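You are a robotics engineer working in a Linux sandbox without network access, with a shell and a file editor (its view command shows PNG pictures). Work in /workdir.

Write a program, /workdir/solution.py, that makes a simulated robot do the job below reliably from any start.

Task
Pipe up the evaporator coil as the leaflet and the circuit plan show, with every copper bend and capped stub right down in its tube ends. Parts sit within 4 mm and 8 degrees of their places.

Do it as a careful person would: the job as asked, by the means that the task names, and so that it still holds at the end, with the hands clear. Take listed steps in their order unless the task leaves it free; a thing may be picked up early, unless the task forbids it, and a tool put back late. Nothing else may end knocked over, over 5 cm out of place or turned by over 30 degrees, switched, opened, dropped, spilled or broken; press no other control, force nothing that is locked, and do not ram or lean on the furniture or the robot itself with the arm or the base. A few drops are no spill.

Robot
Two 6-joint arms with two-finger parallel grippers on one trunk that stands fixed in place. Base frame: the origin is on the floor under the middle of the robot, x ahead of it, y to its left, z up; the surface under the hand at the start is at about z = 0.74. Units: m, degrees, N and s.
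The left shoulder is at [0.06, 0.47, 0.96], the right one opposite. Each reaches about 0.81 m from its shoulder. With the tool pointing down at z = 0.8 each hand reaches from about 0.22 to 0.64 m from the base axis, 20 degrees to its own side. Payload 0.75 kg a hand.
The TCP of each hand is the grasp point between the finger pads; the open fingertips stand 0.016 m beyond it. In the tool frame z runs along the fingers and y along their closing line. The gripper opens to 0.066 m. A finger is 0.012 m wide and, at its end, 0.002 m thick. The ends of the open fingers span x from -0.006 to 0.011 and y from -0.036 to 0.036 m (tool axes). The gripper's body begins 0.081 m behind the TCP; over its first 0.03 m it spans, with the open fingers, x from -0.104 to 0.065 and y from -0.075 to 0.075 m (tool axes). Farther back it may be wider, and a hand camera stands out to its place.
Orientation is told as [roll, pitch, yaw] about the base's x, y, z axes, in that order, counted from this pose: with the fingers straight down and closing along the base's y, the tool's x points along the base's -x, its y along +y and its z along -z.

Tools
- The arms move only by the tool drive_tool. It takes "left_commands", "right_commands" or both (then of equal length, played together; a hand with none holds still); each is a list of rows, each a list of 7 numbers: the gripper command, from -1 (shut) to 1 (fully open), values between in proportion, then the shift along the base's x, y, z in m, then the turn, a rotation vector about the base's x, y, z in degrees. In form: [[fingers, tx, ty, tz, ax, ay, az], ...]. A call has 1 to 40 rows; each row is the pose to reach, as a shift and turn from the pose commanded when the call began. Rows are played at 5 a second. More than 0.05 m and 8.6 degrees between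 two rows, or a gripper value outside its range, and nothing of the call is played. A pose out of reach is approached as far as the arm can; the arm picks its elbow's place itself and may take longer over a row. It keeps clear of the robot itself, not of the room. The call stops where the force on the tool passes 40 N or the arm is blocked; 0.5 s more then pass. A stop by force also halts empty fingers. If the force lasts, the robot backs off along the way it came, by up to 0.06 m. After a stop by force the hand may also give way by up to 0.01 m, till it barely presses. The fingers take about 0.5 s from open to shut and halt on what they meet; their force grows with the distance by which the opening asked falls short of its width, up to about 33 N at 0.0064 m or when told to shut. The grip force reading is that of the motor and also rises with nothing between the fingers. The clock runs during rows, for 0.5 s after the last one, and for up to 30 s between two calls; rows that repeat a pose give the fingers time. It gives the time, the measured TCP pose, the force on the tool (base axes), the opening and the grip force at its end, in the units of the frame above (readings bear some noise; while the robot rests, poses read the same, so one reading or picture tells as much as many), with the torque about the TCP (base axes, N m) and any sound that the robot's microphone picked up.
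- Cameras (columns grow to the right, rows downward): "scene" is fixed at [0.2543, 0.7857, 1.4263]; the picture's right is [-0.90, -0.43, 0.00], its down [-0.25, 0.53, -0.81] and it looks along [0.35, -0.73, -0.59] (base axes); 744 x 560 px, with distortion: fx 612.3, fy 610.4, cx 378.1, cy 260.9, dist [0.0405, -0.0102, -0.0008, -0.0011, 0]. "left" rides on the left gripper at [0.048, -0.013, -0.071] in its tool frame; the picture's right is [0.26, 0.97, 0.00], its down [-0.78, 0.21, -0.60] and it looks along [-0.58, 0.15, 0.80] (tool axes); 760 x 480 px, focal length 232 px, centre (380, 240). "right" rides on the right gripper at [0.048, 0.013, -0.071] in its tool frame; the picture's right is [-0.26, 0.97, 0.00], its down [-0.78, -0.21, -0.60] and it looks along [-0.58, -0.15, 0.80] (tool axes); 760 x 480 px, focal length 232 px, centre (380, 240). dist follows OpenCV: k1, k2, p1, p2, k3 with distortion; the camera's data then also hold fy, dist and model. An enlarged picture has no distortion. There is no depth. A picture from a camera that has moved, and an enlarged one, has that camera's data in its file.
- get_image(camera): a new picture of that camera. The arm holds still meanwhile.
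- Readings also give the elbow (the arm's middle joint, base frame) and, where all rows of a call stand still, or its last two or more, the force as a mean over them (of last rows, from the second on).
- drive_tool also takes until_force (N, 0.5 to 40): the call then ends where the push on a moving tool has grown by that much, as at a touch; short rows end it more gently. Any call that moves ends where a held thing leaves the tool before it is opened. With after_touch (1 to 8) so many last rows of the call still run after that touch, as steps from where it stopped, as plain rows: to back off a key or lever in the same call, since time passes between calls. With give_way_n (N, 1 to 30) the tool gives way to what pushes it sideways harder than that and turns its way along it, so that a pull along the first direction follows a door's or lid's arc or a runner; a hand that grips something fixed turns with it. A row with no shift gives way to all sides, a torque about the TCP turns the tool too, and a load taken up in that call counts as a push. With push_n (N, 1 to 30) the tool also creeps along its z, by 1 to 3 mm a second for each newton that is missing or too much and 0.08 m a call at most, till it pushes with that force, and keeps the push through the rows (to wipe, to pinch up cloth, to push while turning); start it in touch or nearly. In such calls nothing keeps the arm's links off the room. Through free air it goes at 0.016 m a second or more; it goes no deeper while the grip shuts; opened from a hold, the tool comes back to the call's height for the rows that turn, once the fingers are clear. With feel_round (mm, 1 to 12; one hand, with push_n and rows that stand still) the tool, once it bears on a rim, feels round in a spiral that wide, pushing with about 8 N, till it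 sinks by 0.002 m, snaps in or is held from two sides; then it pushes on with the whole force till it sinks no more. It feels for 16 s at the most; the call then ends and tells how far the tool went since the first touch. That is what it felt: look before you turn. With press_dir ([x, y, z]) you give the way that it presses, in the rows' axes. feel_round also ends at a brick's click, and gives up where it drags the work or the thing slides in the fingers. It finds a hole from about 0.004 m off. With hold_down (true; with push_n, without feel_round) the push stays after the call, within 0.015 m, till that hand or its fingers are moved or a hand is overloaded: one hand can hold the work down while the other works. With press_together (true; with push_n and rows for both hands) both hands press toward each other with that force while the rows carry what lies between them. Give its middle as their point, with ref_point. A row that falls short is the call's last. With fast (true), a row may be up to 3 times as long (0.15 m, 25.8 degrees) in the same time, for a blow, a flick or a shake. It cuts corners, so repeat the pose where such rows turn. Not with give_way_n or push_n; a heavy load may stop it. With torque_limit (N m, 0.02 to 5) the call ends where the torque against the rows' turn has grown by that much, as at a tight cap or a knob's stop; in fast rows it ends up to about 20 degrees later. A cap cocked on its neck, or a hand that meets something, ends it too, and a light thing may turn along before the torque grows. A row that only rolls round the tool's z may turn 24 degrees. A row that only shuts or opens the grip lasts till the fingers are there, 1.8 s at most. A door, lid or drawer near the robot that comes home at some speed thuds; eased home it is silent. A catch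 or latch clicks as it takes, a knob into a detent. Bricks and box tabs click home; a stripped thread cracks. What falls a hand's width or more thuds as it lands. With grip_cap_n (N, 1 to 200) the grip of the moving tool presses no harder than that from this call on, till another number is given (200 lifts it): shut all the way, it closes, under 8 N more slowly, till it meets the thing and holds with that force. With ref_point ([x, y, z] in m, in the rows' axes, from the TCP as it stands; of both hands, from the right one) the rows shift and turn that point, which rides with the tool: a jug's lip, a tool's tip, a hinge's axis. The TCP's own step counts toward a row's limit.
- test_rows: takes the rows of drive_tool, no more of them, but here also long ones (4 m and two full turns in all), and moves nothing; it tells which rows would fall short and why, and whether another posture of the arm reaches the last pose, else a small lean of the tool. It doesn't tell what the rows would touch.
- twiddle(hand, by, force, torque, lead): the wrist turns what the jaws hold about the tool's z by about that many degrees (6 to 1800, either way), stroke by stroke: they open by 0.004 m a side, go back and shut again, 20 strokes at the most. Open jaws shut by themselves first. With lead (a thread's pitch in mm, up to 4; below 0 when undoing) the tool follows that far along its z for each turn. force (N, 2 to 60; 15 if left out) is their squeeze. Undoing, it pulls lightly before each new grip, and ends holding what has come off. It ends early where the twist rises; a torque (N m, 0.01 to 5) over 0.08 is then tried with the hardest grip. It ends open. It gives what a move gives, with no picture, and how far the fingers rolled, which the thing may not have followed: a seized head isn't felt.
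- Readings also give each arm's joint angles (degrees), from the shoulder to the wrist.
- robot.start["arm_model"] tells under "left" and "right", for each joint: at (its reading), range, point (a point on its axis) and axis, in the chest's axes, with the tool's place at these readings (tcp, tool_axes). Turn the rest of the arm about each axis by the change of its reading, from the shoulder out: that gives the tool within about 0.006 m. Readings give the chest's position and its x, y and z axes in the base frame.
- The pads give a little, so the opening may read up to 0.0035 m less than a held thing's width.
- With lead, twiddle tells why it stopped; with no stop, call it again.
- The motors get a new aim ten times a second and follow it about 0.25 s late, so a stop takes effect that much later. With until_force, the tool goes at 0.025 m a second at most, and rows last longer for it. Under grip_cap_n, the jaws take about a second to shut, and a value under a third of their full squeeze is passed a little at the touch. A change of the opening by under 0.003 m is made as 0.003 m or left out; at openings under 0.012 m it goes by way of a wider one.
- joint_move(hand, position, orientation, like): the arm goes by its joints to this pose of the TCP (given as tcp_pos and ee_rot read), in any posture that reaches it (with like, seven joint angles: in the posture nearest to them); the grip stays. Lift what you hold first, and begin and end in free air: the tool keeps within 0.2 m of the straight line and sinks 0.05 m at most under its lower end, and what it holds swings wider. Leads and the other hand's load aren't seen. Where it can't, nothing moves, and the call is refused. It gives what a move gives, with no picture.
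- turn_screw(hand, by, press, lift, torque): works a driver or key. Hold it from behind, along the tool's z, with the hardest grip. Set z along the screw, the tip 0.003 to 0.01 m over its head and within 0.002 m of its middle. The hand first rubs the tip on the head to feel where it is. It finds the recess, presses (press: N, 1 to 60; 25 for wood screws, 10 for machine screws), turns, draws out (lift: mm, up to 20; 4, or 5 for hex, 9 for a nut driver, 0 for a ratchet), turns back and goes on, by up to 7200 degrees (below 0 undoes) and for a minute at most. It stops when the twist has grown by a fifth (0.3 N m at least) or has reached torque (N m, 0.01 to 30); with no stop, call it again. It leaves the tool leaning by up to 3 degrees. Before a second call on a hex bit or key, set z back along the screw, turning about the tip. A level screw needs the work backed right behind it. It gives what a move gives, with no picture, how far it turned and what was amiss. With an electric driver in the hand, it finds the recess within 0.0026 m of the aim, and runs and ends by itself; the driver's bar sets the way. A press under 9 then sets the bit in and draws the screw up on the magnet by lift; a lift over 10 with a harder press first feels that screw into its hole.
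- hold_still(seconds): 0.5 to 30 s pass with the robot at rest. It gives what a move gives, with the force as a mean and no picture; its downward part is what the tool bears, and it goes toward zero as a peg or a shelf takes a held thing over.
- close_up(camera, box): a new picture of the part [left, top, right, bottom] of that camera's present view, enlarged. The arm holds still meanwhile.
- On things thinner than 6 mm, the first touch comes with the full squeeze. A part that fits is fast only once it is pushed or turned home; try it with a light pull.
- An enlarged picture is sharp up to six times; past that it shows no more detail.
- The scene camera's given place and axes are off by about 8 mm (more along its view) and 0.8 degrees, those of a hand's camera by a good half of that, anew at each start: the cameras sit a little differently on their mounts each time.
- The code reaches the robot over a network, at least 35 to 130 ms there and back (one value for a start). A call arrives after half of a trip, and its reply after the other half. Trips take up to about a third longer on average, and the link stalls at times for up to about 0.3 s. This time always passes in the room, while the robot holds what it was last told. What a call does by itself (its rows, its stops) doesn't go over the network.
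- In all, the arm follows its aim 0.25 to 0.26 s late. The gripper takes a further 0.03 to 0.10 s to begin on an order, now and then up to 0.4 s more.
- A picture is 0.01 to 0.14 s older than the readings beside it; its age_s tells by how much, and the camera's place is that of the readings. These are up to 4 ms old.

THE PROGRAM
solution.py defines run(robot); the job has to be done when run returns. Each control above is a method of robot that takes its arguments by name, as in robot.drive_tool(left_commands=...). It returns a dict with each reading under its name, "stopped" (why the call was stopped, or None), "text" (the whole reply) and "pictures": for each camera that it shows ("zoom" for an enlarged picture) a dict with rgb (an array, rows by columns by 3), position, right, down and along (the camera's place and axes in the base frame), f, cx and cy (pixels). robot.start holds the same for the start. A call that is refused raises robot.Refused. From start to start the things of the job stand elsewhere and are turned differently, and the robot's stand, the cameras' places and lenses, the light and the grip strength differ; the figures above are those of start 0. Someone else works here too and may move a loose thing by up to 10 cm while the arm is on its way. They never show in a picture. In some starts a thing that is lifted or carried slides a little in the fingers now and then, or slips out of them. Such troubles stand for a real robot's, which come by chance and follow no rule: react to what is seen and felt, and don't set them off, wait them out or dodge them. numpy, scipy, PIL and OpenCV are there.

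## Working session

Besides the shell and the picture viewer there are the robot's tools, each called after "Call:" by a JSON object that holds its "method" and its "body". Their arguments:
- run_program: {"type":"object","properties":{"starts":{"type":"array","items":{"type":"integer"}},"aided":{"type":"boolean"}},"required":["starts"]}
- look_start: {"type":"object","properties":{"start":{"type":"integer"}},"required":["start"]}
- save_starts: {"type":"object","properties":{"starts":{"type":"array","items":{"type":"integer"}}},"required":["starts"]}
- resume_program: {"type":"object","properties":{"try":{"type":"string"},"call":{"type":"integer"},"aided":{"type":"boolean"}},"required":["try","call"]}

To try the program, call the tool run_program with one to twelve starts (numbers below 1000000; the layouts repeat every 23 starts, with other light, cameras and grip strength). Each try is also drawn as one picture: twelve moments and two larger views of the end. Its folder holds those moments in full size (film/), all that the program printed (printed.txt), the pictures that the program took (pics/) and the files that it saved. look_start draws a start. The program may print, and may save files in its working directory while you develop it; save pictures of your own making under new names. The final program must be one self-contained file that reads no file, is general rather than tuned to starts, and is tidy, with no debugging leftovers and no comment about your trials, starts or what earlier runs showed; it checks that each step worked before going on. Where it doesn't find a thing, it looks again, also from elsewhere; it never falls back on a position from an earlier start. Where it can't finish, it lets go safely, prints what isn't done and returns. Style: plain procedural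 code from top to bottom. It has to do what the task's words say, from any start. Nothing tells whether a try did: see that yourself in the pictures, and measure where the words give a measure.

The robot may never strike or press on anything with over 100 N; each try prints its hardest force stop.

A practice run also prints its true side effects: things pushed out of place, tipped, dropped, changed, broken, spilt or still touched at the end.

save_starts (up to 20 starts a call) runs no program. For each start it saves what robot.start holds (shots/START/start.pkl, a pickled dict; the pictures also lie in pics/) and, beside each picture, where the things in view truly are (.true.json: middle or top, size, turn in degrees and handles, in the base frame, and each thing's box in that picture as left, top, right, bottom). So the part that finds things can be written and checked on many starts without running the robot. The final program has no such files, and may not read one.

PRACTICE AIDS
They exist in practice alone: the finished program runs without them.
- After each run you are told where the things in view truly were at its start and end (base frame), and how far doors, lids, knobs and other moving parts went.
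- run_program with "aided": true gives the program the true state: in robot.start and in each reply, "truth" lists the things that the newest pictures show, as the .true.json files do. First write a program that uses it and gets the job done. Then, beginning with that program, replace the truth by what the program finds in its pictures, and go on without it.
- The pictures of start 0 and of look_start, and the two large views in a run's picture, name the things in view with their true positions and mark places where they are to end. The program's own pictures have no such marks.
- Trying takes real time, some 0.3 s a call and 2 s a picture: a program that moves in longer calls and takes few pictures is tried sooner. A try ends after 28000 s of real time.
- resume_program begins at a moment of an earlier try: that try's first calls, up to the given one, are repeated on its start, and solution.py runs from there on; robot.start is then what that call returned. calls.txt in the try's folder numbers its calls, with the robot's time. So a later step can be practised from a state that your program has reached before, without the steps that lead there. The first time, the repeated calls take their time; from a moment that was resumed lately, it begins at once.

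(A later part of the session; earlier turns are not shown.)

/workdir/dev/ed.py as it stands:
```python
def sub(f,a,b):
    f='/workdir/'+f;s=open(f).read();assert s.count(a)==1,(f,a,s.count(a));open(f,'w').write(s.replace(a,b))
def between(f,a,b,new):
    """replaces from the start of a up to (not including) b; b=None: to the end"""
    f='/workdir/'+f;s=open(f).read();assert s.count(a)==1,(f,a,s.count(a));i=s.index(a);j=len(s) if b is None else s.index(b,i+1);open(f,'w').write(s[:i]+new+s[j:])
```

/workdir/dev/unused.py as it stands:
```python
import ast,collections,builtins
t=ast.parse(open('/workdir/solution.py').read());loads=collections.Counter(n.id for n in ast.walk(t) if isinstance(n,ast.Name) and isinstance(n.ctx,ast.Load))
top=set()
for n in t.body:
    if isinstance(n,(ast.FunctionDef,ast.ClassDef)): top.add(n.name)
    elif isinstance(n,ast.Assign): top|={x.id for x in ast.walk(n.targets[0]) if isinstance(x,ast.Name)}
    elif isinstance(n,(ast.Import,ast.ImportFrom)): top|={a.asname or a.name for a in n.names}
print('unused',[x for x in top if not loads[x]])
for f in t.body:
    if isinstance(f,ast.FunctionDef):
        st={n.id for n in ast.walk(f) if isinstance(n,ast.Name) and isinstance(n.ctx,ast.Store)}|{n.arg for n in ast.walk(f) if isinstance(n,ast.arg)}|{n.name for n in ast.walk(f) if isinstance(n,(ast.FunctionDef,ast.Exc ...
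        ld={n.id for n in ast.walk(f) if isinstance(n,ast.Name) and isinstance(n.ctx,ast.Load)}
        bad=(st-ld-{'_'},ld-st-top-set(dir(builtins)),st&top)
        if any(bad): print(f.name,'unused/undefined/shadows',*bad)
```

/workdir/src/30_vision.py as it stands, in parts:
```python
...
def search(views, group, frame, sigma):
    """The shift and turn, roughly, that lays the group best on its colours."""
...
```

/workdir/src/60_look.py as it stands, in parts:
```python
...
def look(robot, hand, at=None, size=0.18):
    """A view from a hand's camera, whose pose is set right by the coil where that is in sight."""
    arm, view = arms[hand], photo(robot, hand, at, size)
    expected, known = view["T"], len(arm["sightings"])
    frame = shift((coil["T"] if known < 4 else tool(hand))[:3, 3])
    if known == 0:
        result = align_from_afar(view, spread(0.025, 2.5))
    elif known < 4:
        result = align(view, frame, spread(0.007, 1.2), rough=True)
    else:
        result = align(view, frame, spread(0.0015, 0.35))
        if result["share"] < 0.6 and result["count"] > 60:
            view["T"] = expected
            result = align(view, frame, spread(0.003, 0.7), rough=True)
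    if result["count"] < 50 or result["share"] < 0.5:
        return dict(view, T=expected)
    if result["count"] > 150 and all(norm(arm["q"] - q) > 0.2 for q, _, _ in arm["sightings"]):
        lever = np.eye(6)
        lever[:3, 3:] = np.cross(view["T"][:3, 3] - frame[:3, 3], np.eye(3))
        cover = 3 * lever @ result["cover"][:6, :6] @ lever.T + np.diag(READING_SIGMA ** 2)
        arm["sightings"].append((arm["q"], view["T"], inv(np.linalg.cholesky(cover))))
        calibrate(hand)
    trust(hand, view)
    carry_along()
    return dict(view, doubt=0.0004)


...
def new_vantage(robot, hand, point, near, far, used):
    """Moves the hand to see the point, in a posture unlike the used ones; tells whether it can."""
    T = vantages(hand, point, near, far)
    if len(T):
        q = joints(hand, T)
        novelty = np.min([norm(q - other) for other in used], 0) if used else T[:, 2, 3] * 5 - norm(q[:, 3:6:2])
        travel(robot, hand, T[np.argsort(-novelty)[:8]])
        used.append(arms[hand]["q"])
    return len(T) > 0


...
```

```bash
cd /workdir && cat src/65_find.py src/70_pick.py
```

```text
# ---------------------------------------------------------------- finding things

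# Where a hand looks for parts, round by round: (x, y) from the coil's middle, with y to the hand's own side.
SEARCH_SPOTS = [[(0, 0.35), (-0.2, 0.25)], [(0, 0.1), (-0.2, 0.05), (-0.1, 0.2)],
                [(0.1, 0.3), (0, 0.5), (-0.2, 0.4)], [(-0.3, 0), (-0.32, 0.1), (-0.28, 0.25)]]


def from_above(view, colour, height):
    """How much each spot of a level plane is like the colour, on a 2.5 mm grid, and the spots."""
    x, y = np.meshgrid(np.arange(0.1, 0.95, 0.0025), np.arange(-0.8, 0.8, 0.0025), indexing="ij")
    spots = np.stack([x, y, np.full_like(x, height)], -1)
    return sample(view["like"][colour], project(view, spots)[0]), spots


def best_place(plan, spots, draw_pattern, yaws):
    """The level pose at which a pattern, drawn for each yaw, correlates best with a plan view."""
    best = (-np.inf, None)
    for yaw in yaws:
        score = cv2.filter2D(plan, -1, draw_pattern(level(np.zeros(3), yaw)), borderType=cv2.BORDER_CONSTANT)
        if score.max() > best[0]:
            best = score.max(), level(spots.reshape(-1, 3)[score.argmax()], yaw)
    return best


def stamp(T, points, weights):
    pattern = np.zeros((201, 201), np.float32)
    np.add.at(pattern, tuple(np.round(apply(T, points)[:, :2] / 0.0025).astype(int).T + 100), weights)
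    return pattern


def spot_coil(view):
    """Sets the coil where its grid of tube ends shows; returns how much of its outline then fits."""
    plan, spots = from_above(view, "copper", MOUTH - 0.006)
    plan = cv2.GaussianBlur(plan, (0, 0), 1.8) - cv2.GaussianBlur(plan, (0, 0), 7)
    plan[(spots[..., 0] > 0.8) | (np.abs(spots[..., 1]) > 0.5)] = 0
    T = best_place(plan, spots, lambda T: stamp(T, GRID.reshape(-1, 3), 1), np.radians(np.arange(-30, 30)))[1]
    coil["T"], given = shift(0.006 * UP) @ T, view["T"]
    result = align_from_afar(view, spread(0.008, 1))
    moved = given @ inv(view["T"]) @ coil["T"]
    placed = level(np.r_[moved[:2, 3], MOUTH], np.arctan2(moved[1, 0], moved[0, 0]))
    coil["T"], view["T"] = placed, placed @ inv(coil["T"]) @ view["T"]
    return result["share"] * min(1, result["count"] / 600)


def find_coil(robot):
    """Finds the coil with the scene camera, swinging the arms aside if they hide it."""
    tries = []
    for swing in (None, -55, 45, 0):
        for hand, side in SIDE.items() if swing is not None else []:
            follow(robot, hand, through([arms[hand]["q"], PARKED + np.radians([swing * side, 0, 0, 0, 0, 0])]))
        view = photo(robot, "scene")
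        tries.append((spot_coil(view), coil["T"], view["T"]))
        if tries[-1][0] > 0.9:
            break
    share, coil["T"], cameras["scene"]["T"] = max(tries, key=lambda one: one[0])
    if share < 0.4:
        raise DeadEnd("the coil can't be found")


def learn_arm(robot, hand):
    """Looks at the coil in several postures, to learn how the arm differs from its readings."""
    sightings, used = arms[hand]["sightings"], []
    for _ in range(12):
        near, far = (0.2, 0.3) if sightings else (0.3, 0.38)
        if new_vantage(robot, hand, apply(coil["T"], [0, 0.07 * SIDE[hand], 0]), near, far, used):
            look(robot, hand)
        if len(sightings) == 6:
            break
    if len(sightings) < 4:
        raise DeadEnd(f"the {hand} camera doesn't make out the coil")


def on_table(points):
    """Whether points lie over the part of the table that is in front of the leaflet."""
    local = apply(inv(coil["T"]), points)
    return (local[..., 0] < 0.21) & (np.abs(local[..., 1]) < 0.72) & (points[..., 0] > 0.12)


def with_bends(block):
    return [block] + [part for part in parts if part.get("block") is block]


def fit_block(views, block, sigma, rough=False):
    return match(views, with_bends(block), block["T"], sigma, rough)


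def spot_block(views, side):
    """The rough pose of a block on that side of the coil (1 for left), or None."""
    plan = 0
    for view in views:
        wood, spots = from_above(view, "wood", TABLE + 0.02)
        plan = np.maximum(plan, wood)
    plan *= on_table(spots) & (side * apply(inv(coil["T"]), spots)[..., 1] > 0) & (
        inside_box(spots, coil["T"], COIL_BOX) > 0)
    x, y = np.meshgrid(np.arange(-0.066, 0.067, 0.002), np.arange(-0.16, 0.161, 0.002))
    points = np.c_[x.ravel(), y.ravel(), 0 * x.ravel()]
    within = (np.abs(points) < BLOCK_BOX[1]).all(1)
    score, T = best_place(plan, spots, lambda T: stamp(T, points, (2 * within - 1) / within.sum()),
                          np.radians(np.arange(0, 180, 3)))
    return shift(-0.02 * UP) @ T if score > 0.3 else None


def fill_block(views, block):
    """Finds out which bend, if any, stands in each pair of the block's holes."""
    def standing(kinds):
        parts[:] = [part for part in parts if part.get("block") is not block]
        parts.extend(dict(kind=kind, T=block["T"] @ slot, block=block)
                     for kind, slot in zip(kinds, BLOCK_SLOTS) if kind)
        total = 0
        for view in views if any(kinds) else []:
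            found, in_sight = edges(view, with_bends(block)[1:], 0.002)
            total += 2 * (np.abs(found["offset"]) < found["reach"]).sum() - in_sight
        return total

    kinds = ["short"] * len(BLOCK_SLOTS)
    for _ in range(2):
        for k in range(len(kinds)):
            kinds[k] = max((None, "short", "long"), key=lambda kind: standing(kinds[:k] + [kind] + kinds[k + 1:]))
        standing(kinds)
        fit_block(views, block, spread([0.004, 0.004, 0.001], [0.2, 0.2, 1.5]))


def find_block(views, side):
    """Finds the block on that side of the coil, and the bends that stand in it."""
    T = spot_block(views, side)
    if T is not None:
        blocks[:] = [block for block in blocks if block["side"] != side]
        parts[:] = [part for part in parts if not part.get("block") or among(part["block"], blocks)]
        blocks.append(dict(kind="block", T=T, side=side))
        fit_block(views, blocks[-1], spread([0.008, 0.008, 0.001], [0.2, 0.2, 3]), rough=True)
        fill_block(views, blocks[-1])


def missing():
    """The kinds of which fewer parts are known than the plan needs."""
    needed, known = [kind for kind, _ in PLAN], [part["kind"] for part in parts]
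    return [kind for kind in SHAPES if needed.count(kind) > known.count(kind)]


def ray_to(view, pixels, height):
    rays = np.c_[(pixels - view["centre"]) / view["f"], np.ones(len(pixels))] @ view["T"][:3, :3].T
    return view["T"][:3, 3] + rays * ((height - view["T"][2, 3]) / np.minimum(rays[:, 2], -1e-3))[:, None]


def spot_stubs(views, kind):
    """Adds the stubs of this colour that stand on the table and weren't known."""
    for view in views:
        _, _, stats, middles = cv2.connectedComponentsWithStats((view["like"][kind] > 0.5).astype(np.uint8))
        for place in ray_to(view, middles[1:][stats[1:, cv2.CC_STAT_AREA] > 25], TABLE + 0.05):
            if on_table(place) and all(norm(place - middle(part)) > 0.03 for part in parts):
                part = dict(kind=kind, T=shift(place - 0.05 * UP))
                result = match(views, [part], shift(place), spread([0.005, 0.005, 0.003], 0.3), rough=True)
                if result["count"] > 20 and result["share"] > 0.55:
                    parts.append(part)


def evidence(view, colour):
    """1 for pixels of the colour and -1 for the others, but 0 where a known thing or an arm shows."""
    bodies = [(thing, body) for thing in [coil] + parts for body in SHAPES[thing["kind"]] if "radii" in body]
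    known = cv2.dilate(paint(view, bodies), np.ones((3, 3), np.uint8)) > 0
    return cv2.GaussianBlur((2 * view["like"][colour] - 1) * (~known & (view["arms"] > 1)), (0, 0), 1.2)


def spot_fallen(views, kind):
    """Adds a part of this kind that lies anyhow and anywhere, if one shows that wasn't known."""
    maps = [{colour: evidence(view, colour) for colour in ("copper", "red", "blue")} for view in views]
    points, around = beads(kind), obstacles()
    colours = np.where((points[:, 2] > 0.035) & (kind not in SPAN), kind, "copper")

    def support(places, colour):
        return sum(sample(one[colour], project(view, places)[0])
                   * ~behind_coil(view["T"][:3, 3], places.reshape(-1, 3)).reshape(places.shape[:-1])
                   for view, one in zip(views, maps))

    places = np.mgrid[0.15:0.85:0.006, -0.75:0.75:0.006, TABLE + 0.007:MOUTH + 0.06:0.009].reshape(3, -1).T
    places = places[on_table(places) & (support(places, colours[-1]) > 0.45 * max(len(views), 3))]
    if not len(places):
        return
    axes = Rotation.from_quat(rng.normal(size=(20000, 4))).as_matrix()
    axes[::2] = about(2, rng.uniform(0, 2 * np.pi, 10000)) @ about(0, np.pi / 2)
    T = pose(axes, rng.choice(places, 20000)) @ shift(-rng.choice(points[colours == colours[-1]], 20000))
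    for scale in np.geomspace(1, 0.15, 8):
        at = apply(T, points)
        score = sum(support(at[:, colours == colour], colour).sum(1) for colour in set(colours))
        best = T[np.argsort(2 * ramp(distance(at, around), 0.004, 0).sum(1) - score)[:100]]
        steps = rng.normal(size=(50, 100, 6)) * spread(0.003, 12) * scale
        T = np.concatenate([best, *(best @ motion(step, top(kind) / 2) for step in steps)])
    part = dict(kind=kind, T=best[0])
    result = best_match(views, [part], [(best[0], shift(middle(part)), spread(0.003, 6))])
    if result["count"] > 40 and result["share"] > 0.6:
        parts.append(part)


def is_gone(views, part):
    found, in_sight = zip(*(edges(view, [part], 0.004) for view in views))
    return sum(len(one["offset"]) for one in found) < 0.3 * sum(in_sight) - 5


def find_parts(robot):
    """Looks for the parts whose place isn't known: where one was last seen, then all over the table."""
    rounds = [(hand, [np.r_[place[:2], TABLE + 0.06]] * 3, 0.22) for place in last_seen[::-1]
              for hand in sorted(SIDE, key=lambda hand: norm(place - shoulder(hand)))]
    rounds += [(hand, [apply(coil["T"], [x, side * y, -0.1]) for x, y in spots], 0.33)
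               for spots in SEARCH_SPOTS for hand, side in SIDE.items()]
    for hand, spots, near in rounds:
        if not missing():
            break
        park(robot, OTHER[hand])
        arms[hand]["asked"], views, used = WIDE, [], []
        for spot in spots:
            if new_vantage(robot, hand, spot, near, near + 0.1, used if len(spots) > 2 else []):
                views.append(look(robot, hand))
        if len(views) < 2:
            continue
        parts[:] = [part for part in parts if not is_gone(views, part)]
        if set(missing()) & set(SPAN):
            find_block(views, SIDE[hand])
        for kind in set(missing()) - set(SPAN):
            spot_stubs(views, kind)
        for kind in missing() if len(spots) > 2 else []:
            spot_fallen(views, kind)
    last_seen.clear()


# ---------------------------------------------------------------- choosing grasps

GAP = 0.012                 # how much wider than a part the fingers open
RISE = 0.038                # how far a part is lifted straight up
BACK = 0.04                 # from how far the fingers come straight at a part
HANDOVER_COST = 8
grasp_sets = {}
unlucky = []                # tool poses at which the present step has gone wrong


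def width(kind):
    return 2 * TUBE if kind in SPAN else 0.021


def directions(count):
    z, angle = np.linspace(-1, 1, count), np.arange(count) * np.pi * (3 - 5 ** 0.5)
    return np.c_[np.sqrt(1 - z * z) * np.cos(angle), np.sqrt(1 - z * z) * np.sin(angle), z]


def holds(kind):
    """Where a part can be held: the place, the tube's direction and width, and how far that is off the top."""
    if kind in SPAN:
        shape = SHAPES[kind][0]
        return [(shape["centres"][k], shape["axes"][k], 2 * TUBE, abs(k - 11) / 6)
                for k in (2, 4, 6, 7, 9, 11, 13, 15, 16, 18, 20)]
    return [(0.05 * UP, UP, width(kind), 0), (0.04 * UP, UP, width(kind), 0.7), (0.016 * UP, UP, 2 * TUBE, 1.5)]


def grasps(kind):
    """Tool poses in a part's frame that hold it, how poor each is for pushing, and how much of the top it covers."""
    if kind not in grasp_sets:
        found = []
        for place, tangent, across, off in holds(kind):
            balls = hand_balls("left", across + 0.004)
            for side, shallow in ((1, 0), (-1, 0), (1, 1), (-1, 1)):
                z = directions(300 if shallow else 900)
                z = z[np.abs(z @ tangent) < (0.8 if kind in SPAN else 0.998)]
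                y = side * unit(np.cross(z, tangent))
                axes = np.stack([np.cross(y, z), y, z], -1)
                askew = np.arccos(np.abs(y[:, 1])) * (kind in SPAN)
                beyond = np.maximum(0.0115 * shallow, 0.002 + 0.003 * ramp(askew, 0.2, 0.4))
                poses = pose(axes, place - 0.003 * axes[..., 0] - beyond[:, None] * z)
                poor = off ** 2 + 3 * askew ** 2 + 0.5 * (z @ tangent) ** 2 + 5 * shallow
                gaps = cKDTree(beads(kind)).query(apply(poses, balls[:, :3]), distance_upper_bound=0.06)[0]
                free = (gaps - TUBE - balls[:, 3]).min(1) > 0.001
                found.append((poses[free], poor[free], np.full(free.sum(), (1.5 - off) ** 2)))
        grasp_sets[kind] = [np.concatenate(column) for column in zip(*found)]
    return grasp_sets[kind]


def pose_costs(hand, part, poses):
    """How hard it is to come to tool poses that hold the part, and to lift it; infinite where it can't be."""
    costs = np.max([strain(hand, T) for T in (poses, raised(poses, RISE), backed(poses, BACK / 2))], 0)
    costs[poses[:, 2, 2] > 0.1] = np.inf
    T = poses[np.isfinite(costs)]
    if len(T):
        around, opening = obstacles(part), width(part["kind"]) + GAP
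        room = np.minimum(clearance(hand, T, around, opening), clearance(hand, T, around, width(part["kind"])))
        swaying = clearance(hand, backed(T, 0.008), around, opening, sway=0.1)
        tight = np.where(room > 0, 16 * ramp(np.minimum(room, swaying), 0.008, -0.008) ** 2, np.inf)
        line_of_sight = apply(T, np.outer([0.4, 0.55, 0.7], mount(hand)[:3, 3]))
        blind = 3 * ramp(distance(line_of_sight, around).min(1), 0.012, 0.002)
        leaning = 0.5 * np.arccos(np.clip(-T[:, 2, 2], -1, 1)) ** 2
        tried = sum(ramp(norm(difference(T, other) / spread(0.06, 35)), 1, 0.3) for other in unlucky)
        costs[np.isfinite(costs)] += tight + blind + leaning + np.where(tried < 2.5, 3 * tried, np.inf)
    return costs


def place_costs(hand, part, T, poses):
    """The cost of putting the part at T, for each of its like poses and each of these grasps."""
    places = raised(alike(part["kind"], T), -0.003)
    return pose_costs(hand, part, (places[:, None] @ poses).reshape(-1, 4, 4)).reshape(len(places), -1)


def relay_spot(part):
    """A free spot on the table that both hands reach."""
    spots = np.mgrid[0.26:0.44:0.01, -0.1:0.1:0.01, TABLE + 0.05:1].reshape(3, -1).T
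    balls, boxes = obstacles(part)
    room = distance(spots, (balls, [(T, box) for T, box in boxes if box is not TABLE_BOX]))
    return shift(spots[np.argmax(3 * np.minimum(room, 0.09) - norm(spots[:, :2] - [0.32, 0]))] - 0.05 * UP)


def onward_costs(hand, part, ends, poses):
    """For each grasp, the cost of seating the part or, if it is a stub, of standing it ready for the other hand."""
    costs = place_costs(hand, part, seat(ends), poses).min(0)
    if part["kind"] not in SPAN and costs.min() > HANDOVER_COST:
        costs = np.minimum(costs, HANDOVER_COST + place_costs(hand, part, relay_spot(part), poses).min(0))
    return costs


def meeting_poses(hand):
    """Easy tool poses in the free air between the arms."""
    T = pose(Rotation.from_quat(rng.normal(size=(12000, 4))).as_matrix(),
             rng.uniform([0.3, -0.1, 0.88], [0.42, 0.1, 1.02], (12000, 3)))
    return T[(strain(hand, T) < 0.5) & (T[:, 2, 2] < 0.2) & (SIDE[hand] * T[:, 1, 2] < 0)]


def draw_cheap(costs):
    """Random indices into the costs, mostly of the low ones."""
    odds = (1 + costs - costs.min()) ** -3
    return rng.choice(len(costs), 6000, p=odds / odds.sum())


def meeting_costs(hand, T):
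    return strain(hand, T) + strain(hand, backed(T, BACK)) + 0.1 * norm(joints(hand, T)[:, 3::2]) ** 2


def can_meet(giver, part, giving, taking):
    """Whether the arms are clear of each other and of everything else, with their tools at these poses."""
    taker, around = OTHER[giver], obstacles(part)
    return (clearance(taker, taking, obstacles(part, (giver, giving)), width(part["kind"]) + GAP) > 0.002
            and min(clearance(giver, giving, around), clearance(taker, taking, around)) > 0.05)


def plan_handover(giver, part, ends, held, held_costs):
    """The cost, the giver's grasp (one of held), the taker's grasp and the part's pose of the best handover."""
    taker, (poses, poor, covers) = OTHER[giver], grasps(part["kind"])
    costs = np.minimum(poor + onward_costs(taker, part, ends, poses), 2 * HANDOVER_COST + 0.3 * poor + 3 * covers)
    a, b = np.unique([draw_cheap(held_costs), draw_cheap(costs)], axis=1)
    own, balls = (hand_balls(hand, width(part["kind"]) + GAP / 2) for hand in (giver, taker))
    between = inv(held[a]) @ poses[b]
    room = (distance(apply(between, balls[:, :3]), (trees(own[:, :3], own[:, 3]), [])) - balls[:, 3]
            - 0.1 * np.maximum(-balls[:, 2], 0)).min(1)
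    pair_costs = np.where(room > 0.004, held_costs[a] + costs[b] + 6 * ramp(room, 0.018, 0.002) ** 2, np.inf)
    best, giving = (np.inf, None, None, None), meeting_poses(giver)
    for k in np.argsort(pair_costs)[:150]:
        if pair_costs[k] >= best[0]:
            break
        taking = giving @ between[k]
        total = pair_costs[k] + meeting_costs(giver, giving) + meeting_costs(taker, taking)
        for n in np.argsort(total)[:3]:
            if total[n] < best[0] and can_meet(giver, part, giving[n], taking[n]):
                best = total[n], held[a[k]], poses[b[k]], giving[n] @ inv(held[a[k]])
    return best


def plan_pick(part, ends):
    """The cost, the hand and the grasp with which the part is best picked for these tube ends."""
    (poses, poor, _), options, reached = grasps(part["kind"]), [(np.inf, None, None)], []
    for hand in SIDE:
        costs = pose_costs(hand, part, part["T"] @ poses)
        some = np.isfinite(costs)
        if some.any():
            direct = costs[some] + poor[some] + onward_costs(hand, part, ends, poses[some])
            options.append((direct.min(), hand, poses[some][direct.argmin()]))
            reached.append((hand, poses[some], costs[some] + 0.3 * poor[some]))
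    for hand, held, costs in reached:
        if HANDOVER_COST + costs.min() < min(option[0] for option in options):
            cost, grasp, _, _ = plan_handover(hand, part, ends, held, costs)
            options.append((HANDOVER_COST + cost, hand, grasp))
    return min(options, key=lambda option: option[0])


def candidates(kind, ends):
    """The loose parts of a kind, the best for these tube ends first.

    The parts and the open places are paired from left to right; of a block's bends the nearest goes first.
    """
    loose = sorted((part for part in parts if part["kind"] == kind and not part.get("ends")),
                   key=lambda part: -part["T"][1, 3])
    further_left = sum(seat(other)[1, 3] > seat(ends)[1, 3] for wanted, other in to_do() if wanted == kind)
    paired = loose[min(further_left, len(loose) - 1):][:1]
    return sorted(loose, key=lambda part: (not is_in(part, ends), part["T"][2, 3] < MOUTH - 0.03, "block" in part,
                                           part.get("block", part) is not paired[0].get("block", paired[0]),
                                           part["T"][0, 3]))


def to_do():
    return [(kind, ends) for kind, ends in PLAN if all(part.get("ends") != ends for part in parts)]
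```

```bash
cd /workdir && cat src/80_handle.py src/90_run.py; tail -60 /tmp/mock5/log.txt | cut -c1-220
```

```text
# ---------------------------------------------------------------- handling the parts

FAR = 0.725                 # beyond this distance from its shoulder a hand hardly reaches a bend
TIP = np.array([0.0045, 0, 0.012])          # the middle of the fingertips, 4 mm inside their end
drawn_sides = set()


def sight(robot, hand, part):
    """Sees where the part is that the hand reaches for."""
    if holder():
        return measure(robot, part)
    views, block = [look(robot, hand)], part.get("block")
    if block:
        sigmas = spread(0.004, [0.6, 0.6, 1.5]), spread([0.01, 0.01, 0.003], [0.6, 0.6, 4])
        best_match(views, with_bends(block), [(block["T"], block["T"], sigma) for sigma in sigmas])
        sigma = spread(0.001, 1.5)
    elif tilt(part) < 0.05 and part["T"][2, 3] < TABLE + 0.004:
        sigma = spread([0.004, 0.004, 0.002], 0.5)
    else:
        views.append(overview(robot, middle(part)))
        sigma = spread(0.003, 2)
    result = best_match(views, [part], [(part["T"], shift(middle(part)), sigma)])
    if result["count"] < 0.45 * result["in_sight"] - 4:
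        lose(part)
        raise Setback("a part isn't where it was")


def way_out(hand, T):
    """The clearest direction in which the open fingers leave the pose T."""
    angles = np.radians(np.arange(-75, 76, 15))
    ways = -about(1, angles)[:, :, 2] @ T[:3, :3].T
    path = shift(np.linspace(0.005, BACK, 8)[:, None, None] * ways) @ T
    room = clearance(hand, path.reshape(-1, 4, 4), surroundings(hand), arms[hand]["asked"]).reshape(8, -1)
    return ways[np.argmin((ramp(room, 0.008, -0.008) ** 2).sum(0) + 0.2 * angles ** 2
                          + 0.05 * np.minimum(strain(hand, path[-1]), 200))]


def reach_for(robot, hand, part, grasp, opening):
    """Brings the tool to the pose grasp in the part's frame, watching the part on the way."""
    arms[hand]["asked"] = opening
    way = way_out(hand, part["T"] @ grasp)
    travel(robot, hand, [shift(BACK * way) @ part["T"] @ grasp])
    for away in (0.022, 0):
        sight(robot, hand, part)
        move(robot, hand, shift(away * way) @ part["T"] @ grasp, 0.005)
    sight(robot, hand, part)
    settle(robot, hand, part["T"] @ grasp, [0.002, 0.0015, 0.002])
    if norm(difference(tool(hand), part["T"] @ grasp)[:3]) > 0.006:
        raise Setback("the fingers don't get to the part")


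def take_hold(robot, hand, part, grasp):
    arm = arms[hand]
    reach_for(robot, hand, part, grasp, width(part["kind"]) + GAP)
    set_fingers(robot, hand, SHUT)
    if not 0.006 < arm["opening"] < width(part["kind"]) + 0.003:
        if not holder():
            lose(part)
        raise Setback("the fingers missed the part")
    arms[OTHER[hand]]["holds"], arm["holds"] = None, part
    part["grip"] = inv(tool(hand)) @ part["T"]


def let_go(robot, hand, opening):
    arms[hand]["holds"] = None
    set_fingers(robot, hand, opening)
    move(robot, hand, shift(BACK * way_out(hand, tool(hand))) @ tool(hand), 0.005)


def draw_near(robot, hand, block):
    """Draws a block a little nearer by the held bend, once, if its last bend is hardly within reach."""
    group, start = with_bends(block), tool(hand)
    reach = [norm((thing["T"][:3, 3] - apply(base(hand), shoulder(hand)))[:2]) for thing in group]
    if max(reach) < FAR or block["side"] != SIDE[hand] or block["side"] in drawn_sides:
        return
    along = -np.sign(block["T"][0, 1]) * unit(block["T"][:3, 1] * [1, 1, 0])
    others = np.vstack([apply(part["T"], beads(part["kind"])) for part in parts
                        if part is not arms[hand]["holds"] and not among(part, group)] + [UP])

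    def is_clear(step):
        drawn, path = shift(step) @ block["T"], line(start, shift(step) @ start, 4)
        return (inside_box(others, drawn, BLOCK_BOX).min() > 0.014
                and inside_box(apply(drawn, SHAPES["block"][0]["edge"]), coil["T"], COIL_BOX).min() > 0.014
                and clearance(hand, path, surroundings(hand)).min() > 0.005)

    steps = [length * way for length in (0.038, 0.026) for way in about(2, np.radians([0, 10, -10, 20, -20])) @ along]
    step = next(filter(is_clear, steps), None)
    if step is not None:
        drawn_sides.add(block["side"])
        move(robot, hand, shift(step) @ start, 0.002, touching=True)
        for thing in group:
            thing["T"] = shift(difference(tool(hand), start)[:3] * [1, 1, 0]) @ thing["T"]


def choose(robot, kind, ends):
    """A part for these tube ends, with the hand and the grasp for it. If there is none, it looks again."""
    for _ in range(4):
        if last_seen or not candidates(kind, ends):
            find_parts(robot)
        for part in candidates(kind, ends):
            cost, hand, grasp = plan_pick(part, ends)
            if np.isfinite(cost):
                return part, hand, grasp
        for part in [] if unlucky else candidates(kind, ends):
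            lose(part)
        unlucky.clear()
    raise DeadEnd(f"no {kind} part is found within reach")


def fetch(robot, kind, ends):
    """Takes hold of a part for these tube ends, and lifts it unless it is in them."""
    part, hand, grasp = choose(robot, kind, ends)
    park(robot, OTHER[hand])
    take_hold(robot, hand, part, grasp)
    if "block" in part:
        draw_near(robot, hand, part.pop("block"))
    if not is_in(part, ends):
        move(robot, hand, raised(tool(hand), RISE), 0.003)


def set_down(robot, hand):
    """Lays the held part on a free spot of the table."""
    part = arms[hand]["holds"]
    T = alike("red", relay_spot(part)) @ pose(TOOL_DOWN, np.zeros(3))
    T = raised(T, max(apply(part["grip"], beads(part["kind"]))[:, 2].max() + TUBE, 0.018))
    travel(robot, hand, raised(T[np.argsort(strain(hand, T))[:4]], RISE))
    move(robot, hand, raised(tool(hand), -RISE), 0.003, touching=True)
    let_go(robot, hand, WIDE)
    lose(part)


def hand_over(robot, part, ends):
    giver = holder()
    for _ in range(3):
        cost, held, grasp, place = plan_handover(giver, part, ends, inv(part["grip"])[None], np.zeros(1))
        if np.isfinite(cost):
            park(robot, OTHER[giver])
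            travel(robot, giver, [place @ held])
            take_hold(robot, OTHER[giver], part, grasp)
            return let_go(robot, giver, width(part["kind"]) + GAP)
    set_down(robot, giver)
    raise Setback("the other hand can't take the part over")


def reachable(part, T):
    """Of the held part's poses like T, the one that its holder reaches best, or None."""
    costs = place_costs(holder(), part, T, inv(part["grip"])[None])[:, 0]
    return alike(part["kind"], T)[costs.argmin()] if np.isfinite(costs.min()) else None


def hover(robot, part, T):
    """Carries the held part over the pose T, and sees how it sits in the fingers."""
    hand = holder()
    park(robot, OTHER[hand])
    travel(robot, hand, [raised(T, RISE) @ inv(part["grip"])])
    watch(robot, OTHER[hand], part, raised(T, DEPTH / 2))
    measure(robot, part)
    if not np.isfinite(place_costs(hand, part, T, inv(part["grip"])[None])[0, 0]):
        raise Setback("the part has slid too far in the fingers")


def stand_up(robot, part, T):
    """Stands the held stub on the table."""
    hand = holder()
    hover(robot, part, T)
    move(robot, hand, raised(T, 0.008) @ inv(part["grip"]), 0.004)
    measure(robot, part)
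    move(robot, hand, T @ inv(part["grip"]), 0.002, touching=True)
    press(robot, hand, T @ inv(part["grip"]), 4)
    part["T"] = shift(np.r_[part["T"][:2, 3], TABLE])
    let_go(robot, hand, WIDE)


def bring(robot, kind, ends):
    """Gets a part into a hand that can seat it in these tube ends, and returns it."""
    for _ in range(5):
        if not holder():
            fetch(robot, kind, ends)
        part = arms[holder()]["holds"]
        if is_in(part, ends) or reachable(part, seat(ends)) is not None:
            return part
        spot = None if kind in SPAN else reachable(part, relay_spot(part))
        if spot is None:
            hand_over(robot, part, ends)
        else:
            stand_up(robot, part, spot)
    raise Setback("no grasp gets the part to its place")


def lead_in(robot, part, ends):
    """Carries the held part over its tube ends and lowers its feet into them."""
    hand, home = holder(), reachable(part, seat(ends))
    hover(robot, part, home)
    for within in (0.0018, 0.002, 0.0025, 0.003):
        for height in (0.013, 0.006):
            move(robot, hand, raised(home, DEPTH + height) @ inv(part["grip"]), 0.004)
        measure(robot, part)
        if off_centre(part, ends) < within:
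            break
    else:
        raise Setback("the part doesn't come over its tube ends")
    for height in (0.001, -0.003):
        move(robot, hand, raised(home, DEPTH + height) @ inv(part["grip"]), 0.002, touching=True)
    press(robot, hand, home @ inv(part["grip"]), 6)
    measure(robot, part, raised(home, DEPTH / 2))
    if not is_in(part, ends):
        raise Setback("the part missed its tube ends")


def upright(part, ends):
    """The pose right down in these tube ends that is nearest to the part's pose."""
    homes = alike(part["kind"], seat(ends))
    home = homes[norm(difference(homes, part["T"])[:, 3:]).argmin()]
    return home if part["kind"] in SPAN else home @ level(np.zeros(3), difference(part["T"], home)[5])


def bear_down(robot, hand, goal, hardest):
    """Presses harder step by step, unless the tool slides past the goal or aside, and then eases off."""
    aim, aside = goal, norm(difference(tool(hand), goal)[:2])
    for force in [*np.linspace(8, hardest, 4), hardest]:
        press(robot, hand, aim, force)
        off = difference(tool(hand), goal)[:3]
        if off[2] < -0.0025 or norm(off[:2]) > max(0.006, aside + 0.003):
            break
        aim = shift(-np.clip(0.4 * off, -0.001, 0.001) * [1, 1, 0]) @ aim
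    press(robot, hand, tool(hand), 0)


def push_home(robot, part, ends):
    """Pushes the held part down, a little harder each time, and rights it gently should it lean."""
    for hardest, enough in ((20, DEPTH), (23, DEPTH / 2), (26, 0)):
        goal = upright(part, ends) @ inv(part["grip"])
        bear_down(robot, holder(), goal, 8 if is_deep(part, ends) else hardest)
        measure(robot, part, upright(part, ends))
        if not is_in(part, ends):
            raise Setback("the part came out of its tube ends")
        if is_down(part, ends) or (not is_deep(part, ends) and depth_in(part, ends) > enough):
            break
    if depth_in(part, ends) < 0.004:
        raise Setback("the part doesn't go in")


def tamp(robot, part, ends):
    """Presses on the part's top with the fingertips, harder than a grip can without sliding."""
    axes = Rotation.from_quat(rng.normal(size=(8000, 4))).as_matrix()
    axes = axes[axes[:, 2, 2] < -0.5]
    touches, home = pose(axes, top(part["kind"]) + 0.004 * UP - axes @ TIP), upright(part, ends)
    askew = 5 * (1 - axes[:, 1, 1] ** 2 if part["kind"] in SPAN else axes[:, 2, 1] ** 2)
    costs = {hand: askew + pose_costs(hand, part, home @ touches) for hand in SIDE}
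    hand = min(SIDE, key=lambda hand: costs[hand].min())
    if np.isfinite(costs[hand].min()):
        touch = touches[costs[hand].argmin()]
        park(robot, OTHER[hand])
        reach_for(robot, hand, part, raised(touch, 0.004), 0.007)
        move(robot, hand, part["T"] @ touch, 0.002, touching=True)
        bear_down(robot, hand, home @ raised(touch, -0.002), 31)
        move(robot, hand, raised(tool(hand), 0.025), 0.005)


def back_out(robot):
    """Gets both hands away from whatever they are close to. A part that is fast stays where it is."""
    for hand in sorted(SIDE, key=lambda hand: hand == holder()):
        part, start = arms[hand]["holds"], tool(hand)
        if clearance(hand, start, surroundings(hand), load=part) > 0.012:
            continue
        if part is not None and depth_in(part, to_do()[0][1]) < DEPTH / 2:
            move(robot, hand, raised(start, 0.025), 0.004, touching=True)
            if tool(hand)[2, 3] > start[2, 3] + 0.01:
                continue
            move(robot, hand, start, touching=True)
        let_go(robot, hand, max(arms[hand]["asked"], width("red") + GAP / 2))


# ---------------------------------------------------------------- the whole job

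NOT_DOWN = "the part isn't right down yet"
setbacks = []               # what has gone wrong in the present step


def inspect(robot, part, ends):
    """Measures a part that stands in these tube ends, with both hands placed to see it well."""
    for hand in SIDE:
        watch(robot, hand, part, part["T"])
    measure(robot, part, upright(part, ends))


def survey(robot):
    """Learns how the arms differ from their readings, and finds the parts."""
    for hand in SIDE:
        park(robot, OTHER[hand])
        learn_arm(robot, hand)
    find_parts(robot)


def install(robot):
    """Gets the plan's next part into its tube ends, lets go of it and checks that it is right down."""
    (kind, ends), slack = to_do()[0], 1.4 if setbacks.count(NOT_DOWN) < 2 else 2
    part = next((part for part in candidates(kind, ends) if is_in(part, ends) and not holder()), None)
    if part:
        inspect(robot, part, ends)
    if not part or not is_down(part, ends, slack):
        part = bring(robot, kind, ends)
        if is_in(part, ends):
            watch(robot, OTHER[holder()], part, part["T"])
            measure(robot, part, upright(part, ends))
        else:
            lead_in(robot, part, ends)
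        push_home(robot, part, ends)
        let_go(robot, holder(), width(kind) + GAP)
        measure(robot, part, upright(part, ends))
    if is_in(part, ends) and not is_deep(part, ends, slack if len(setbacks) > 1 else 1):
        tamp(robot, part, ends)
        inspect(robot, part, ends)
    if not is_down(part, ends, slack):
        raise Setback(NOT_DOWN)
    part["ends"] = ends


def persist(robot, step):
    """Runs a step till it goes through, backing out after each setback."""
    setbacks.clear()
    unlucky.clear()
    while len(setbacks) < 14:
        try:
            if setbacks:
                back_out(robot)
            return step(robot)
        except (Setback, robot.Refused) as trouble:
            print(f"Setback: {trouble}.")
            setbacks.append(str(trouble))
            unlucky[:] = unlucky[-6:] + [tool(hand) for hand in SIDE]
    raise DeadEnd("a step keeps going wrong")


def check_over(robot):
    """Looks at all the parts once more. One that is no longer right down counts as not done."""
    views = []
    for hand, side in SIDE.items():
        half = apply(coil["T"], [0, 0.1 * side, 0.01])
        park(robot, OTHER[hand])
        if new_vantage(robot, hand, half, 0.22, 0.3, []):
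            views.append(look(robot, hand, half, 0.22))
        park(robot, hand)
        views.append(overview(robot, half, 0.25))
    for part in landmarks()[1:]:
        result = match([dict(view) for view in views], [part], part["T"], spread(0.002, 2))
        if result["share"] < 0.6 or not is_down(part, part["ends"], 2.1):
            del part["ends"]


def clear_hands(robot):
    """Lets go safely of what is still held, and takes both hands away."""
    back_out(robot)
    if holder():
        set_down(robot, holder())
    for hand in SIDE:
        park(robot, hand)


def run(robot):
    set_up(robot)
    try:
        persist(robot, find_coil)
        persist(robot, survey)
        for _ in range(3):
            while to_do():
                persist(robot, install)
            persist(robot, check_over)
            if not to_do():
                break
    except DeadEnd as trouble:
        print(f"Giving up: {trouble}.")
    try:
        persist(robot, clear_hands)
    except DeadEnd as trouble:
        print(f"The hands aren't clear: {trouble}.")
    for kind, ends in to_do():
        print(f"Not done: the {kind} part in the tube ends {ends}.")
[7 c1232 t2409 r319]   travel left [313. -70. 936.] q [-73.  28.  87.  52.  36. -63.] err [-0.1  0.3 -0.3 -0.   0.  -0.1] cpu 0.1
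[7 c1233 t2409 r319]     match left 1  660 0.99 [ 1.  -1.3  0.3  0.2  0.1  0.3] sd [0.31 0.34 0.41 0.06 0.09 0.06]
[7 c1233 t2409 r319]   look left 0.0004 94 fix [ 0.9 -1.3  0.3  0.2  0.1  0.3] cpu 0.1
[7 c1233 t2409 r320] block 1 ['short'] cpu 0.5
[7 c1233 t2409 r321]     match short 3  190 0.99 [-1.4 -3.9 -1.4 -3.3  2.1 -3.2] sd [0.35 0.53 0.88 0.73 1.43 0.37]
[7 c1233 t2409 r321] fallen short [] cpu 1.6
[7 c1233 t2409 r321] FOUND 14 missing [] [('blue', [419.0, -193.0, 742.0], 0), ('blue', [535.0, -330.0, 741.0], 0), ('red', [347.0, 392.0, 742.0], 0), ('red', [375.0, 322.0, 743.0], 0), ('long', [697.0, -180.0, 748.0], 0
[7 c1233 t2409 r322] PICK short [ 412. -165.  747.] [(1, 7), (2, 7)] inf None cpu 0.8
[7 c1235 t2418 r322]   travel left [ 347.  459. 1089.] q [ -0. -30. 115.   0.  70.  -0.] err [ 0.1 -0.4  0.1 -0.  -0.1  0. ] cpu 0.1
[7 c1237 t2425 r322]   travel right [ 438. -196. 1012.] q [37. 24. 65. -1. 92.  2.] err [-0.1  0.3 -0.2  0.   0.   0. ] cpu 0.1
[7 c1238 t2425 r322]     match right 1  500 0.99 [ 0.1 -0.1 -0.9  0.2 -0.1 -0.1] sd [0.64 0.59 0.93 0.16 0.18 0.1 ]
[7 c1238 t2425 r322]   look right 0.0004 75 fix [ 0.1 -0.1 -0.9  0.2 -0.1 -0.1] cpu 0.2
[7 c1240 t2431 r322]   travel right [ 407. -238.  928.] q [ 29.   2. 120.  26.  32. -74.] err [ 0.1 -0.2 -0.   0.  -0.   0. ] cpu 0.1
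[7 c1241 t2431 r323]     match right 1  842 0.99 [ 1.9  1.7  0.6 -0.1  0.2  0. ] sd [0.56 0.44 0.6  0.06 0.13 0.06]
[7 c1241 t2431 r323]   look right 0.0004 76 fix [ 1.8  1.6  0.5 -0.1  0.2  0. ] cpu 0.2
[7 c1243 t2439 r323]   travel right [ 362. -195.  921.] q [ 56.   5. 119. -46.  43.  70.] err [ 0.1  0.1  0.2  0.1  0.  -0. ] cpu 0.1
[7 c1244 t2439 r323]     match right 1  228 1.00 [ 0.9  0.1  0.1 -0.   0.2  0.1] sd [0.98 0.42 0.84 0.07 0.16 0.12]
[7 c1244 t2439 r323]   look right 0.0004 77 fix [ 0.9  0.1  0.1 -0.   0.2  0.1] cpu 0.2
[7 c1244 t2439 r324]     match block 3 rough 315 0.88 [ 0.4 -2.4  1.3 -0.   0.  -0.3] sd [0.25 0.35 0.34 0.1  0.17 0.06]
[7 c1244 t2439 r324]     match block 3  818 0.98 [ 0.   0.4 -0.3  0.1  0.   0. ] sd [0.24 0.35 0.31 0.08 0.16 0.05]
[7 c1244 t2439 r325]     match block 3  819 0.98 [-0.  0. -0.  0.  0. -0.] sd [0.24 0.35 0.31 0.08 0.16 0.05]
[7 c1244 t2439 r325] block -1 ['short'] cpu 1.6
[7 c1244 t2439 r326]     match short 3  131 0.73 [  6.    3.7 -14.7  -1.7  -3.8 -12.2] sd [0.57 0.37 0.99 0.95 1.66 0.39]
[7 c1244 t2439 r327]     match short 3 rough 168 0.97 [  6.4   4.1 -16.6  -0.5  -3.7 -12.9] sd [0.49 0.38 0.78 0.8  1.45 0.25]
[7 c1244 t2439 r327] fallen short [] cpu 1.8
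[7 c1244 t2439 r327] FOUND 14 missing [] [('blue', [419.0, -193.0, 742.0], 0), ('blue', [535.0, -330.0, 741.0], 0), ('red', [347.0, 392.0, 742.0], 0), ('red', [375.0, 322.0, 743.0], 0), ('long', [696.0, -179.0, 748.0], 0
[7 c1244 t2439 r327] PICK short [ 413. -166.  747.] [(1, 7), (2, 7)] inf None cpu 0.9
[7 c1246 t2446 r328]   travel right [ 397. -132. 1030.] q [ 53.  31.  52. -20. 104.  -9.] err [ 0.4 -0.1 -0.1 -0.   0.1 -0. ] cpu 0.1
[7 c1247 t2446 r328]     match right 1  1381 0.99 [ 0.3 -0.5 -0.5  0.1 -0.1  0.1] sd [0.44 0.25 0.59 0.06 0.12 0.05]
[7 c1247 t2446 r328]   look right 0.0004 78 fix [ 0.3 -0.4 -0.5  0.1 -0.1  0.1] cpu 0.2
[7 c1249 t2454 r328]   travel right [ 407. -316.  942.] q [  7.   2. 121.  49.  54. -59.] err [-0.1  0.2  0.4 -0.   0.   0. ] cpu 0.1
[7 c1250 t2454 r328]     match right 1  538 0.99 [1.6 1.  0.1 0.1 0.1 0. ] sd [0.78 0.6  0.8  0.07 0.15 0.08]
[7 c1250 t2454 r328]   look right 0.0004 79 fix [1.5 1.  0.1 0.  0.1 0. ] cpu 0.2
[7 c1252 t2462 r328]   travel right [ 369. -210.  942.] q [ 47.   2. 114. -21.  46.  74.] err [-0.1  0.2 -0.  -0.1  0.  -0.1] cpu 0.1
[7 c1253 t2462 r328]     match right 1  720 1.00 [-0.3  0.1  0.1 -0.  -0.1  0. ] sd [0.42 0.24 0.49 0.07 0.08 0.06]
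[7 c1253 t2462 r328]   look right 0.0004 80 fix [-0.3  0.1  0.1 -0.  -0.1  0. ] cpu 0.2
[7 c1253 t2462 r329]     match block 3 rough 294 0.88 [-0.1 -2.5  1.5 -0.  -0.1 -0.3] sd [0.27 0.34 0.38 0.11 0.18 0.08]
[7 c1253 t2462 r330]     match block 3  800 0.99 [ 0.   0.3 -0.5  0.1 -0.1 -0. ] sd [0.25 0.36 0.33 0.09 0.17 0.06]
[7 c1253 t2462 r330]     match block 3  801 0.99 [ 0.  -0.1 -0.1  0.  -0.1  0. ] sd [0.25 0.35 0.32 0.09 0.17 0.06]
[7 c1253 t2462 r330] block -1 ['short'] cpu 1.7
[7 c1253 t2462 r332]     match short 3  99 0.43 [ 0.8 -3.7 -2.3 -2.3  4.   0.9] sd [0.49 0.51 1.18 1.36 1.07 0.75]
[7 c1253 t2462 r332]     match short 3 rough 95 0.42 [-0.4 -4.6 -2.8 -2.5  3.4 -3.5] sd [0.49 0.53 1.28 1.46 1.05 0.77]
[7 c1253 t2462 r332] fallen short ['short'] cpu 1.9
[7 c1255 t2468 r332]   travel right [ 344. -478. 1096.] q [ -0. -30. 115.   0.  70.  -0.] err [-0.  -0.2  0.1  0.1 -0.1 -0.1] cpu 0.1
[7 c1257 t2476 r332]   travel left [369. -58. 981.] q [-60.  28.  69.   4.  48. -14.] err [-0.3  0.  -0.  -0.1  0.   0.1] cpu 0.1
[7 c1258 t2476 r332]     match left 1  570 1.00 [ 0.6 -1.1 -0.1  0.3  0.   0.2] sd [0.31 0.28 0.5  0.07 0.12 0.05]
[7 c1258 t2476 r332]   look left 0.0004 95 fix [ 0.6 -1.1 -0.1  0.2  0.   0.2] cpu 0.2
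[7 c1259 t2481 r332]   travel left [450. -52. 923.] q [-43.  41.  64. -43.  46.  72.] err [ 0.3  0.1  0.1  0.1  0.  -0. ] cpu 0.1
[7 c1260 t2481 r333]     match left 1  204 1.00 [-0.2 -0.  -0.3 -0.1  0.   0. ] sd [0.23 0.25 0.34 0.15 0.11 0.05]
[7 c1260 t2481 r333]   look left 0.0004 96 fix [-0.2 -0.  -0.3 -0.1 -0.   0. ] cpu 0.2
[7 c1262 t2489 r333]   travel left [346. -74. 914.] q [-67.  30.  87.  49.  26. -74.] err [ 0.2 -0.  -0.1  0.1 -0.1 -0. ] cpu 0.1
[7 c1263 t2489 r333]     match left 1  486 1.00 [ 0.5 -0.2 -0.1  0.1  0.1  0.2] sd [0.4  0.26 0.37 0.07 0.1  0.06]
[7 c1263 t2489 r333]   look left 0.0004 96 fix [ 0.5 -0.2 -0.1  0.1  0.1  0.2] cpu 0.1
[7 c1263 t2489 r334] block 1 ['short'] cpu 0.5
[7 c1263 t2489 r335]     match short 3  191 0.99 [-1.8 -3.5 -1.1 -3.8  2.4 -3.1] sd [0.32 0.49 0.81 0.67 1.29 0.33]
[7 c1263 t2489 r335] fallen short [] cpu 1.7
[7 c1263 t2489 r335] FOUND 14 missing [] [('blue', [419.0, -193.0, 742.0], 0), ('blue', [535.0, -330.0, 741.0], 0), ('red', [347.0, 392.0, 742.0], 0), ('red', [375.0, 322.0, 743.0], 0), ('long', [697.0, -180.0, 748.0], 0
[7 c1263 t2489 r336] PICK short [ 412. -165.  748.] [(1, 7), (2, 7)] inf None cpu 0.9
[7 c1265 t2498 r336]   travel left [ 347.  459. 1089.] q [ -0. -30. 115.  -0.  70.   0.] err [-0.1 -0.2  0.1  0.  -0.1 -0.1] cpu 0.1
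[7 c1265 t2498 r336] end
```

```bash
cd /workdir && cp -r src bak/src4 && python3 - <<'E'
import sys,re
sys.path.insert(0,'dev')
from ed import sub, between
def infunc(f, name, old, new):
    s=open(f).read()
    a=s.index('def '+name+'(')
    m=re.search(r'\n\n\n', s[a:])
    b=a+m.start() if m else len(s)
    body=s[a:b]
    lines=body.split('\n')
    out=[]
    indoc=False
    for l in lines:
        q=l.count('"""')
        if indoc or q:
            out.append(l)
            if q==1: indoc=not indoc
            continue
        out.append(re.sub(r'(?<![\w"])'+old+r'(?![\w"])',new,l))
    open(f,'w').write(s[:a]+'\n'.join(out)+s[b:])
infunc('src/30_vision.py','outline','sight','ray')
infunc('src/50_plan.py','vantages','sight','gaze')
infunc('src/30_vision.py','match','move','adjust')
infunc('src/40_arm.py','calibrate','trust','credit')
infunc('src/60_look.py','photo','middle','centre')
E
diff -r src bak/src4; cat dev/build.py; python3 dev/build.py final; python3 dev/unused.py; wc solution.py; awk 'length>120' solution.py | wc -l
```

```text
diff -r src/30_vision.py bak/src4/30_vision.py
87,90c87,90
<         ray = eye - centre
<         height = (ray * axis).sum(1, keepdims=True)
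<         ray -= height * axis
<         cos = (radius + slope * height) / np.maximum(norm(ray)[:, None], 1e-6)
---
>         sight = eye - centre
>         height = (sight * axis).sum(1, keepdims=True)
>         sight -= height * axis
>         cos = (radius + slope * height) / np.maximum(norm(sight)[:, None], 1e-6)
93c93
<             out = cos * unit(ray) + side * np.sqrt(np.clip(1 - cos ** 2, 0, 1)) * unit(np.cross(axis, ray))
---
>             out = cos * unit(sight) + side * np.sqrt(np.clip(1 - cos ** 2, 0, 1)) * unit(np.cross(axis, sight))
203c203
<     def adjust(step):
---
>     def move(step):
214c214
<         adjust(total)
---
>         move(total)
226c226
<         adjust(step)
---
>         move(step)
diff -r src/40_arm.py bak/src4/40_arm.py
86,88c86,88
<         credit = 1 / np.sqrt(1 + (off ** 2).sum(1, keepdims=True) / 25)
<         rows = np.r_[(slopes * credit[..., None]).reshape(-1, 24), np.eye(24)]
<         wanted = np.r_[(off * credit).ravel(), arm["errors"] / ERROR_SIGMA]
---
>         trust = 1 / np.sqrt(1 + (off ** 2).sum(1, keepdims=True) / 25)
>         rows = np.r_[(slopes * trust[..., None]).reshape(-1, 24), np.eye(24)]
>         wanted = np.r_[(off * trust).ravel(), arm["errors"] / ERROR_SIGMA]
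diff -r src/50_plan.py bak/src4/50_plan.py
134,139c134,139
<     gaze = unit(rng.normal(size=(count, 3)) * [1, 1, 0.5] - UP + 0.5 * unit(point - shoulder(hand)))
<     y = unit(np.cross(gaze, UP) + rng.normal(0, 0.35, (count, 3)))
<     y = unit(y - gaze * (y * gaze).sum(1, keepdims=True))
<     axes = np.stack([np.cross(-y, gaze), -y, gaze], -1) @ about(1, np.radians(12))
<     T = pose(axes, point - gaze * rng.uniform(near, far, (count, 1)) - axes @ mount(hand)[:3, 3])
<     T = T[(strain(hand, T) < 0.5) & (gaze[:, 2] < -0.5) & (np.abs(joints(hand, T)[:, 3::2]) < [1.0, 1.3]).all(1)]
---
>     sight = unit(rng.normal(size=(count, 3)) * [1, 1, 0.5] - UP + 0.5 * unit(point - shoulder(hand)))
>     y = unit(np.cross(sight, UP) + rng.normal(0, 0.35, (count, 3)))
>     y = unit(y - sight * (y * sight).sum(1, keepdims=True))
>     axes = np.stack([np.cross(-y, sight), -y, sight], -1) @ about(1, np.radians(12))
>     T = pose(axes, point - sight * rng.uniform(near, far, (count, 1)) - axes @ mount(hand)[:3, 3])
>     T = T[(strain(hand, T) < 0.5) & (sight[:, 2] < -0.5) & (np.abs(joints(hand, T)[:, 3::2]) < [1.0, 1.3]).all(1)]
diff -r src/60_look.py bak/src4/60_look.py
37,38c37,38
<         centre = pixel.clip(half, full - half)
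<         reply = robot.close_up(camera=camera, box=[int(x) for x in (*(centre - half), *(centre + half))])
---
>         middle = pixel.clip(half, full - half)
>         reply = robot.close_up(camera=camera, box=[int(x) for x in (*(middle - half), *(middle + half))])
import sys,glob
src=''.join(open(f).read() for f in sorted(glob.glob('/workdir/src/[0-9]*.py')))
mode=sys.argv[1] if len(sys.argv)>1 else 'dev'
open('/workdir/dev/core.py','w').write(src+('\ndef run(robot): pass\n' if 'def run(' not in src else ''))
for f in sys.argv[2:]: src+='\n'+open(f).read()
if mode=='dev': src+='\n'+open('/workdir/dev/debug.py').read()
open('/workdir/solution.py','w').write(src.rstrip()+'\n')
unused ['run']
 1829 10799 84512 solution.py
0
```

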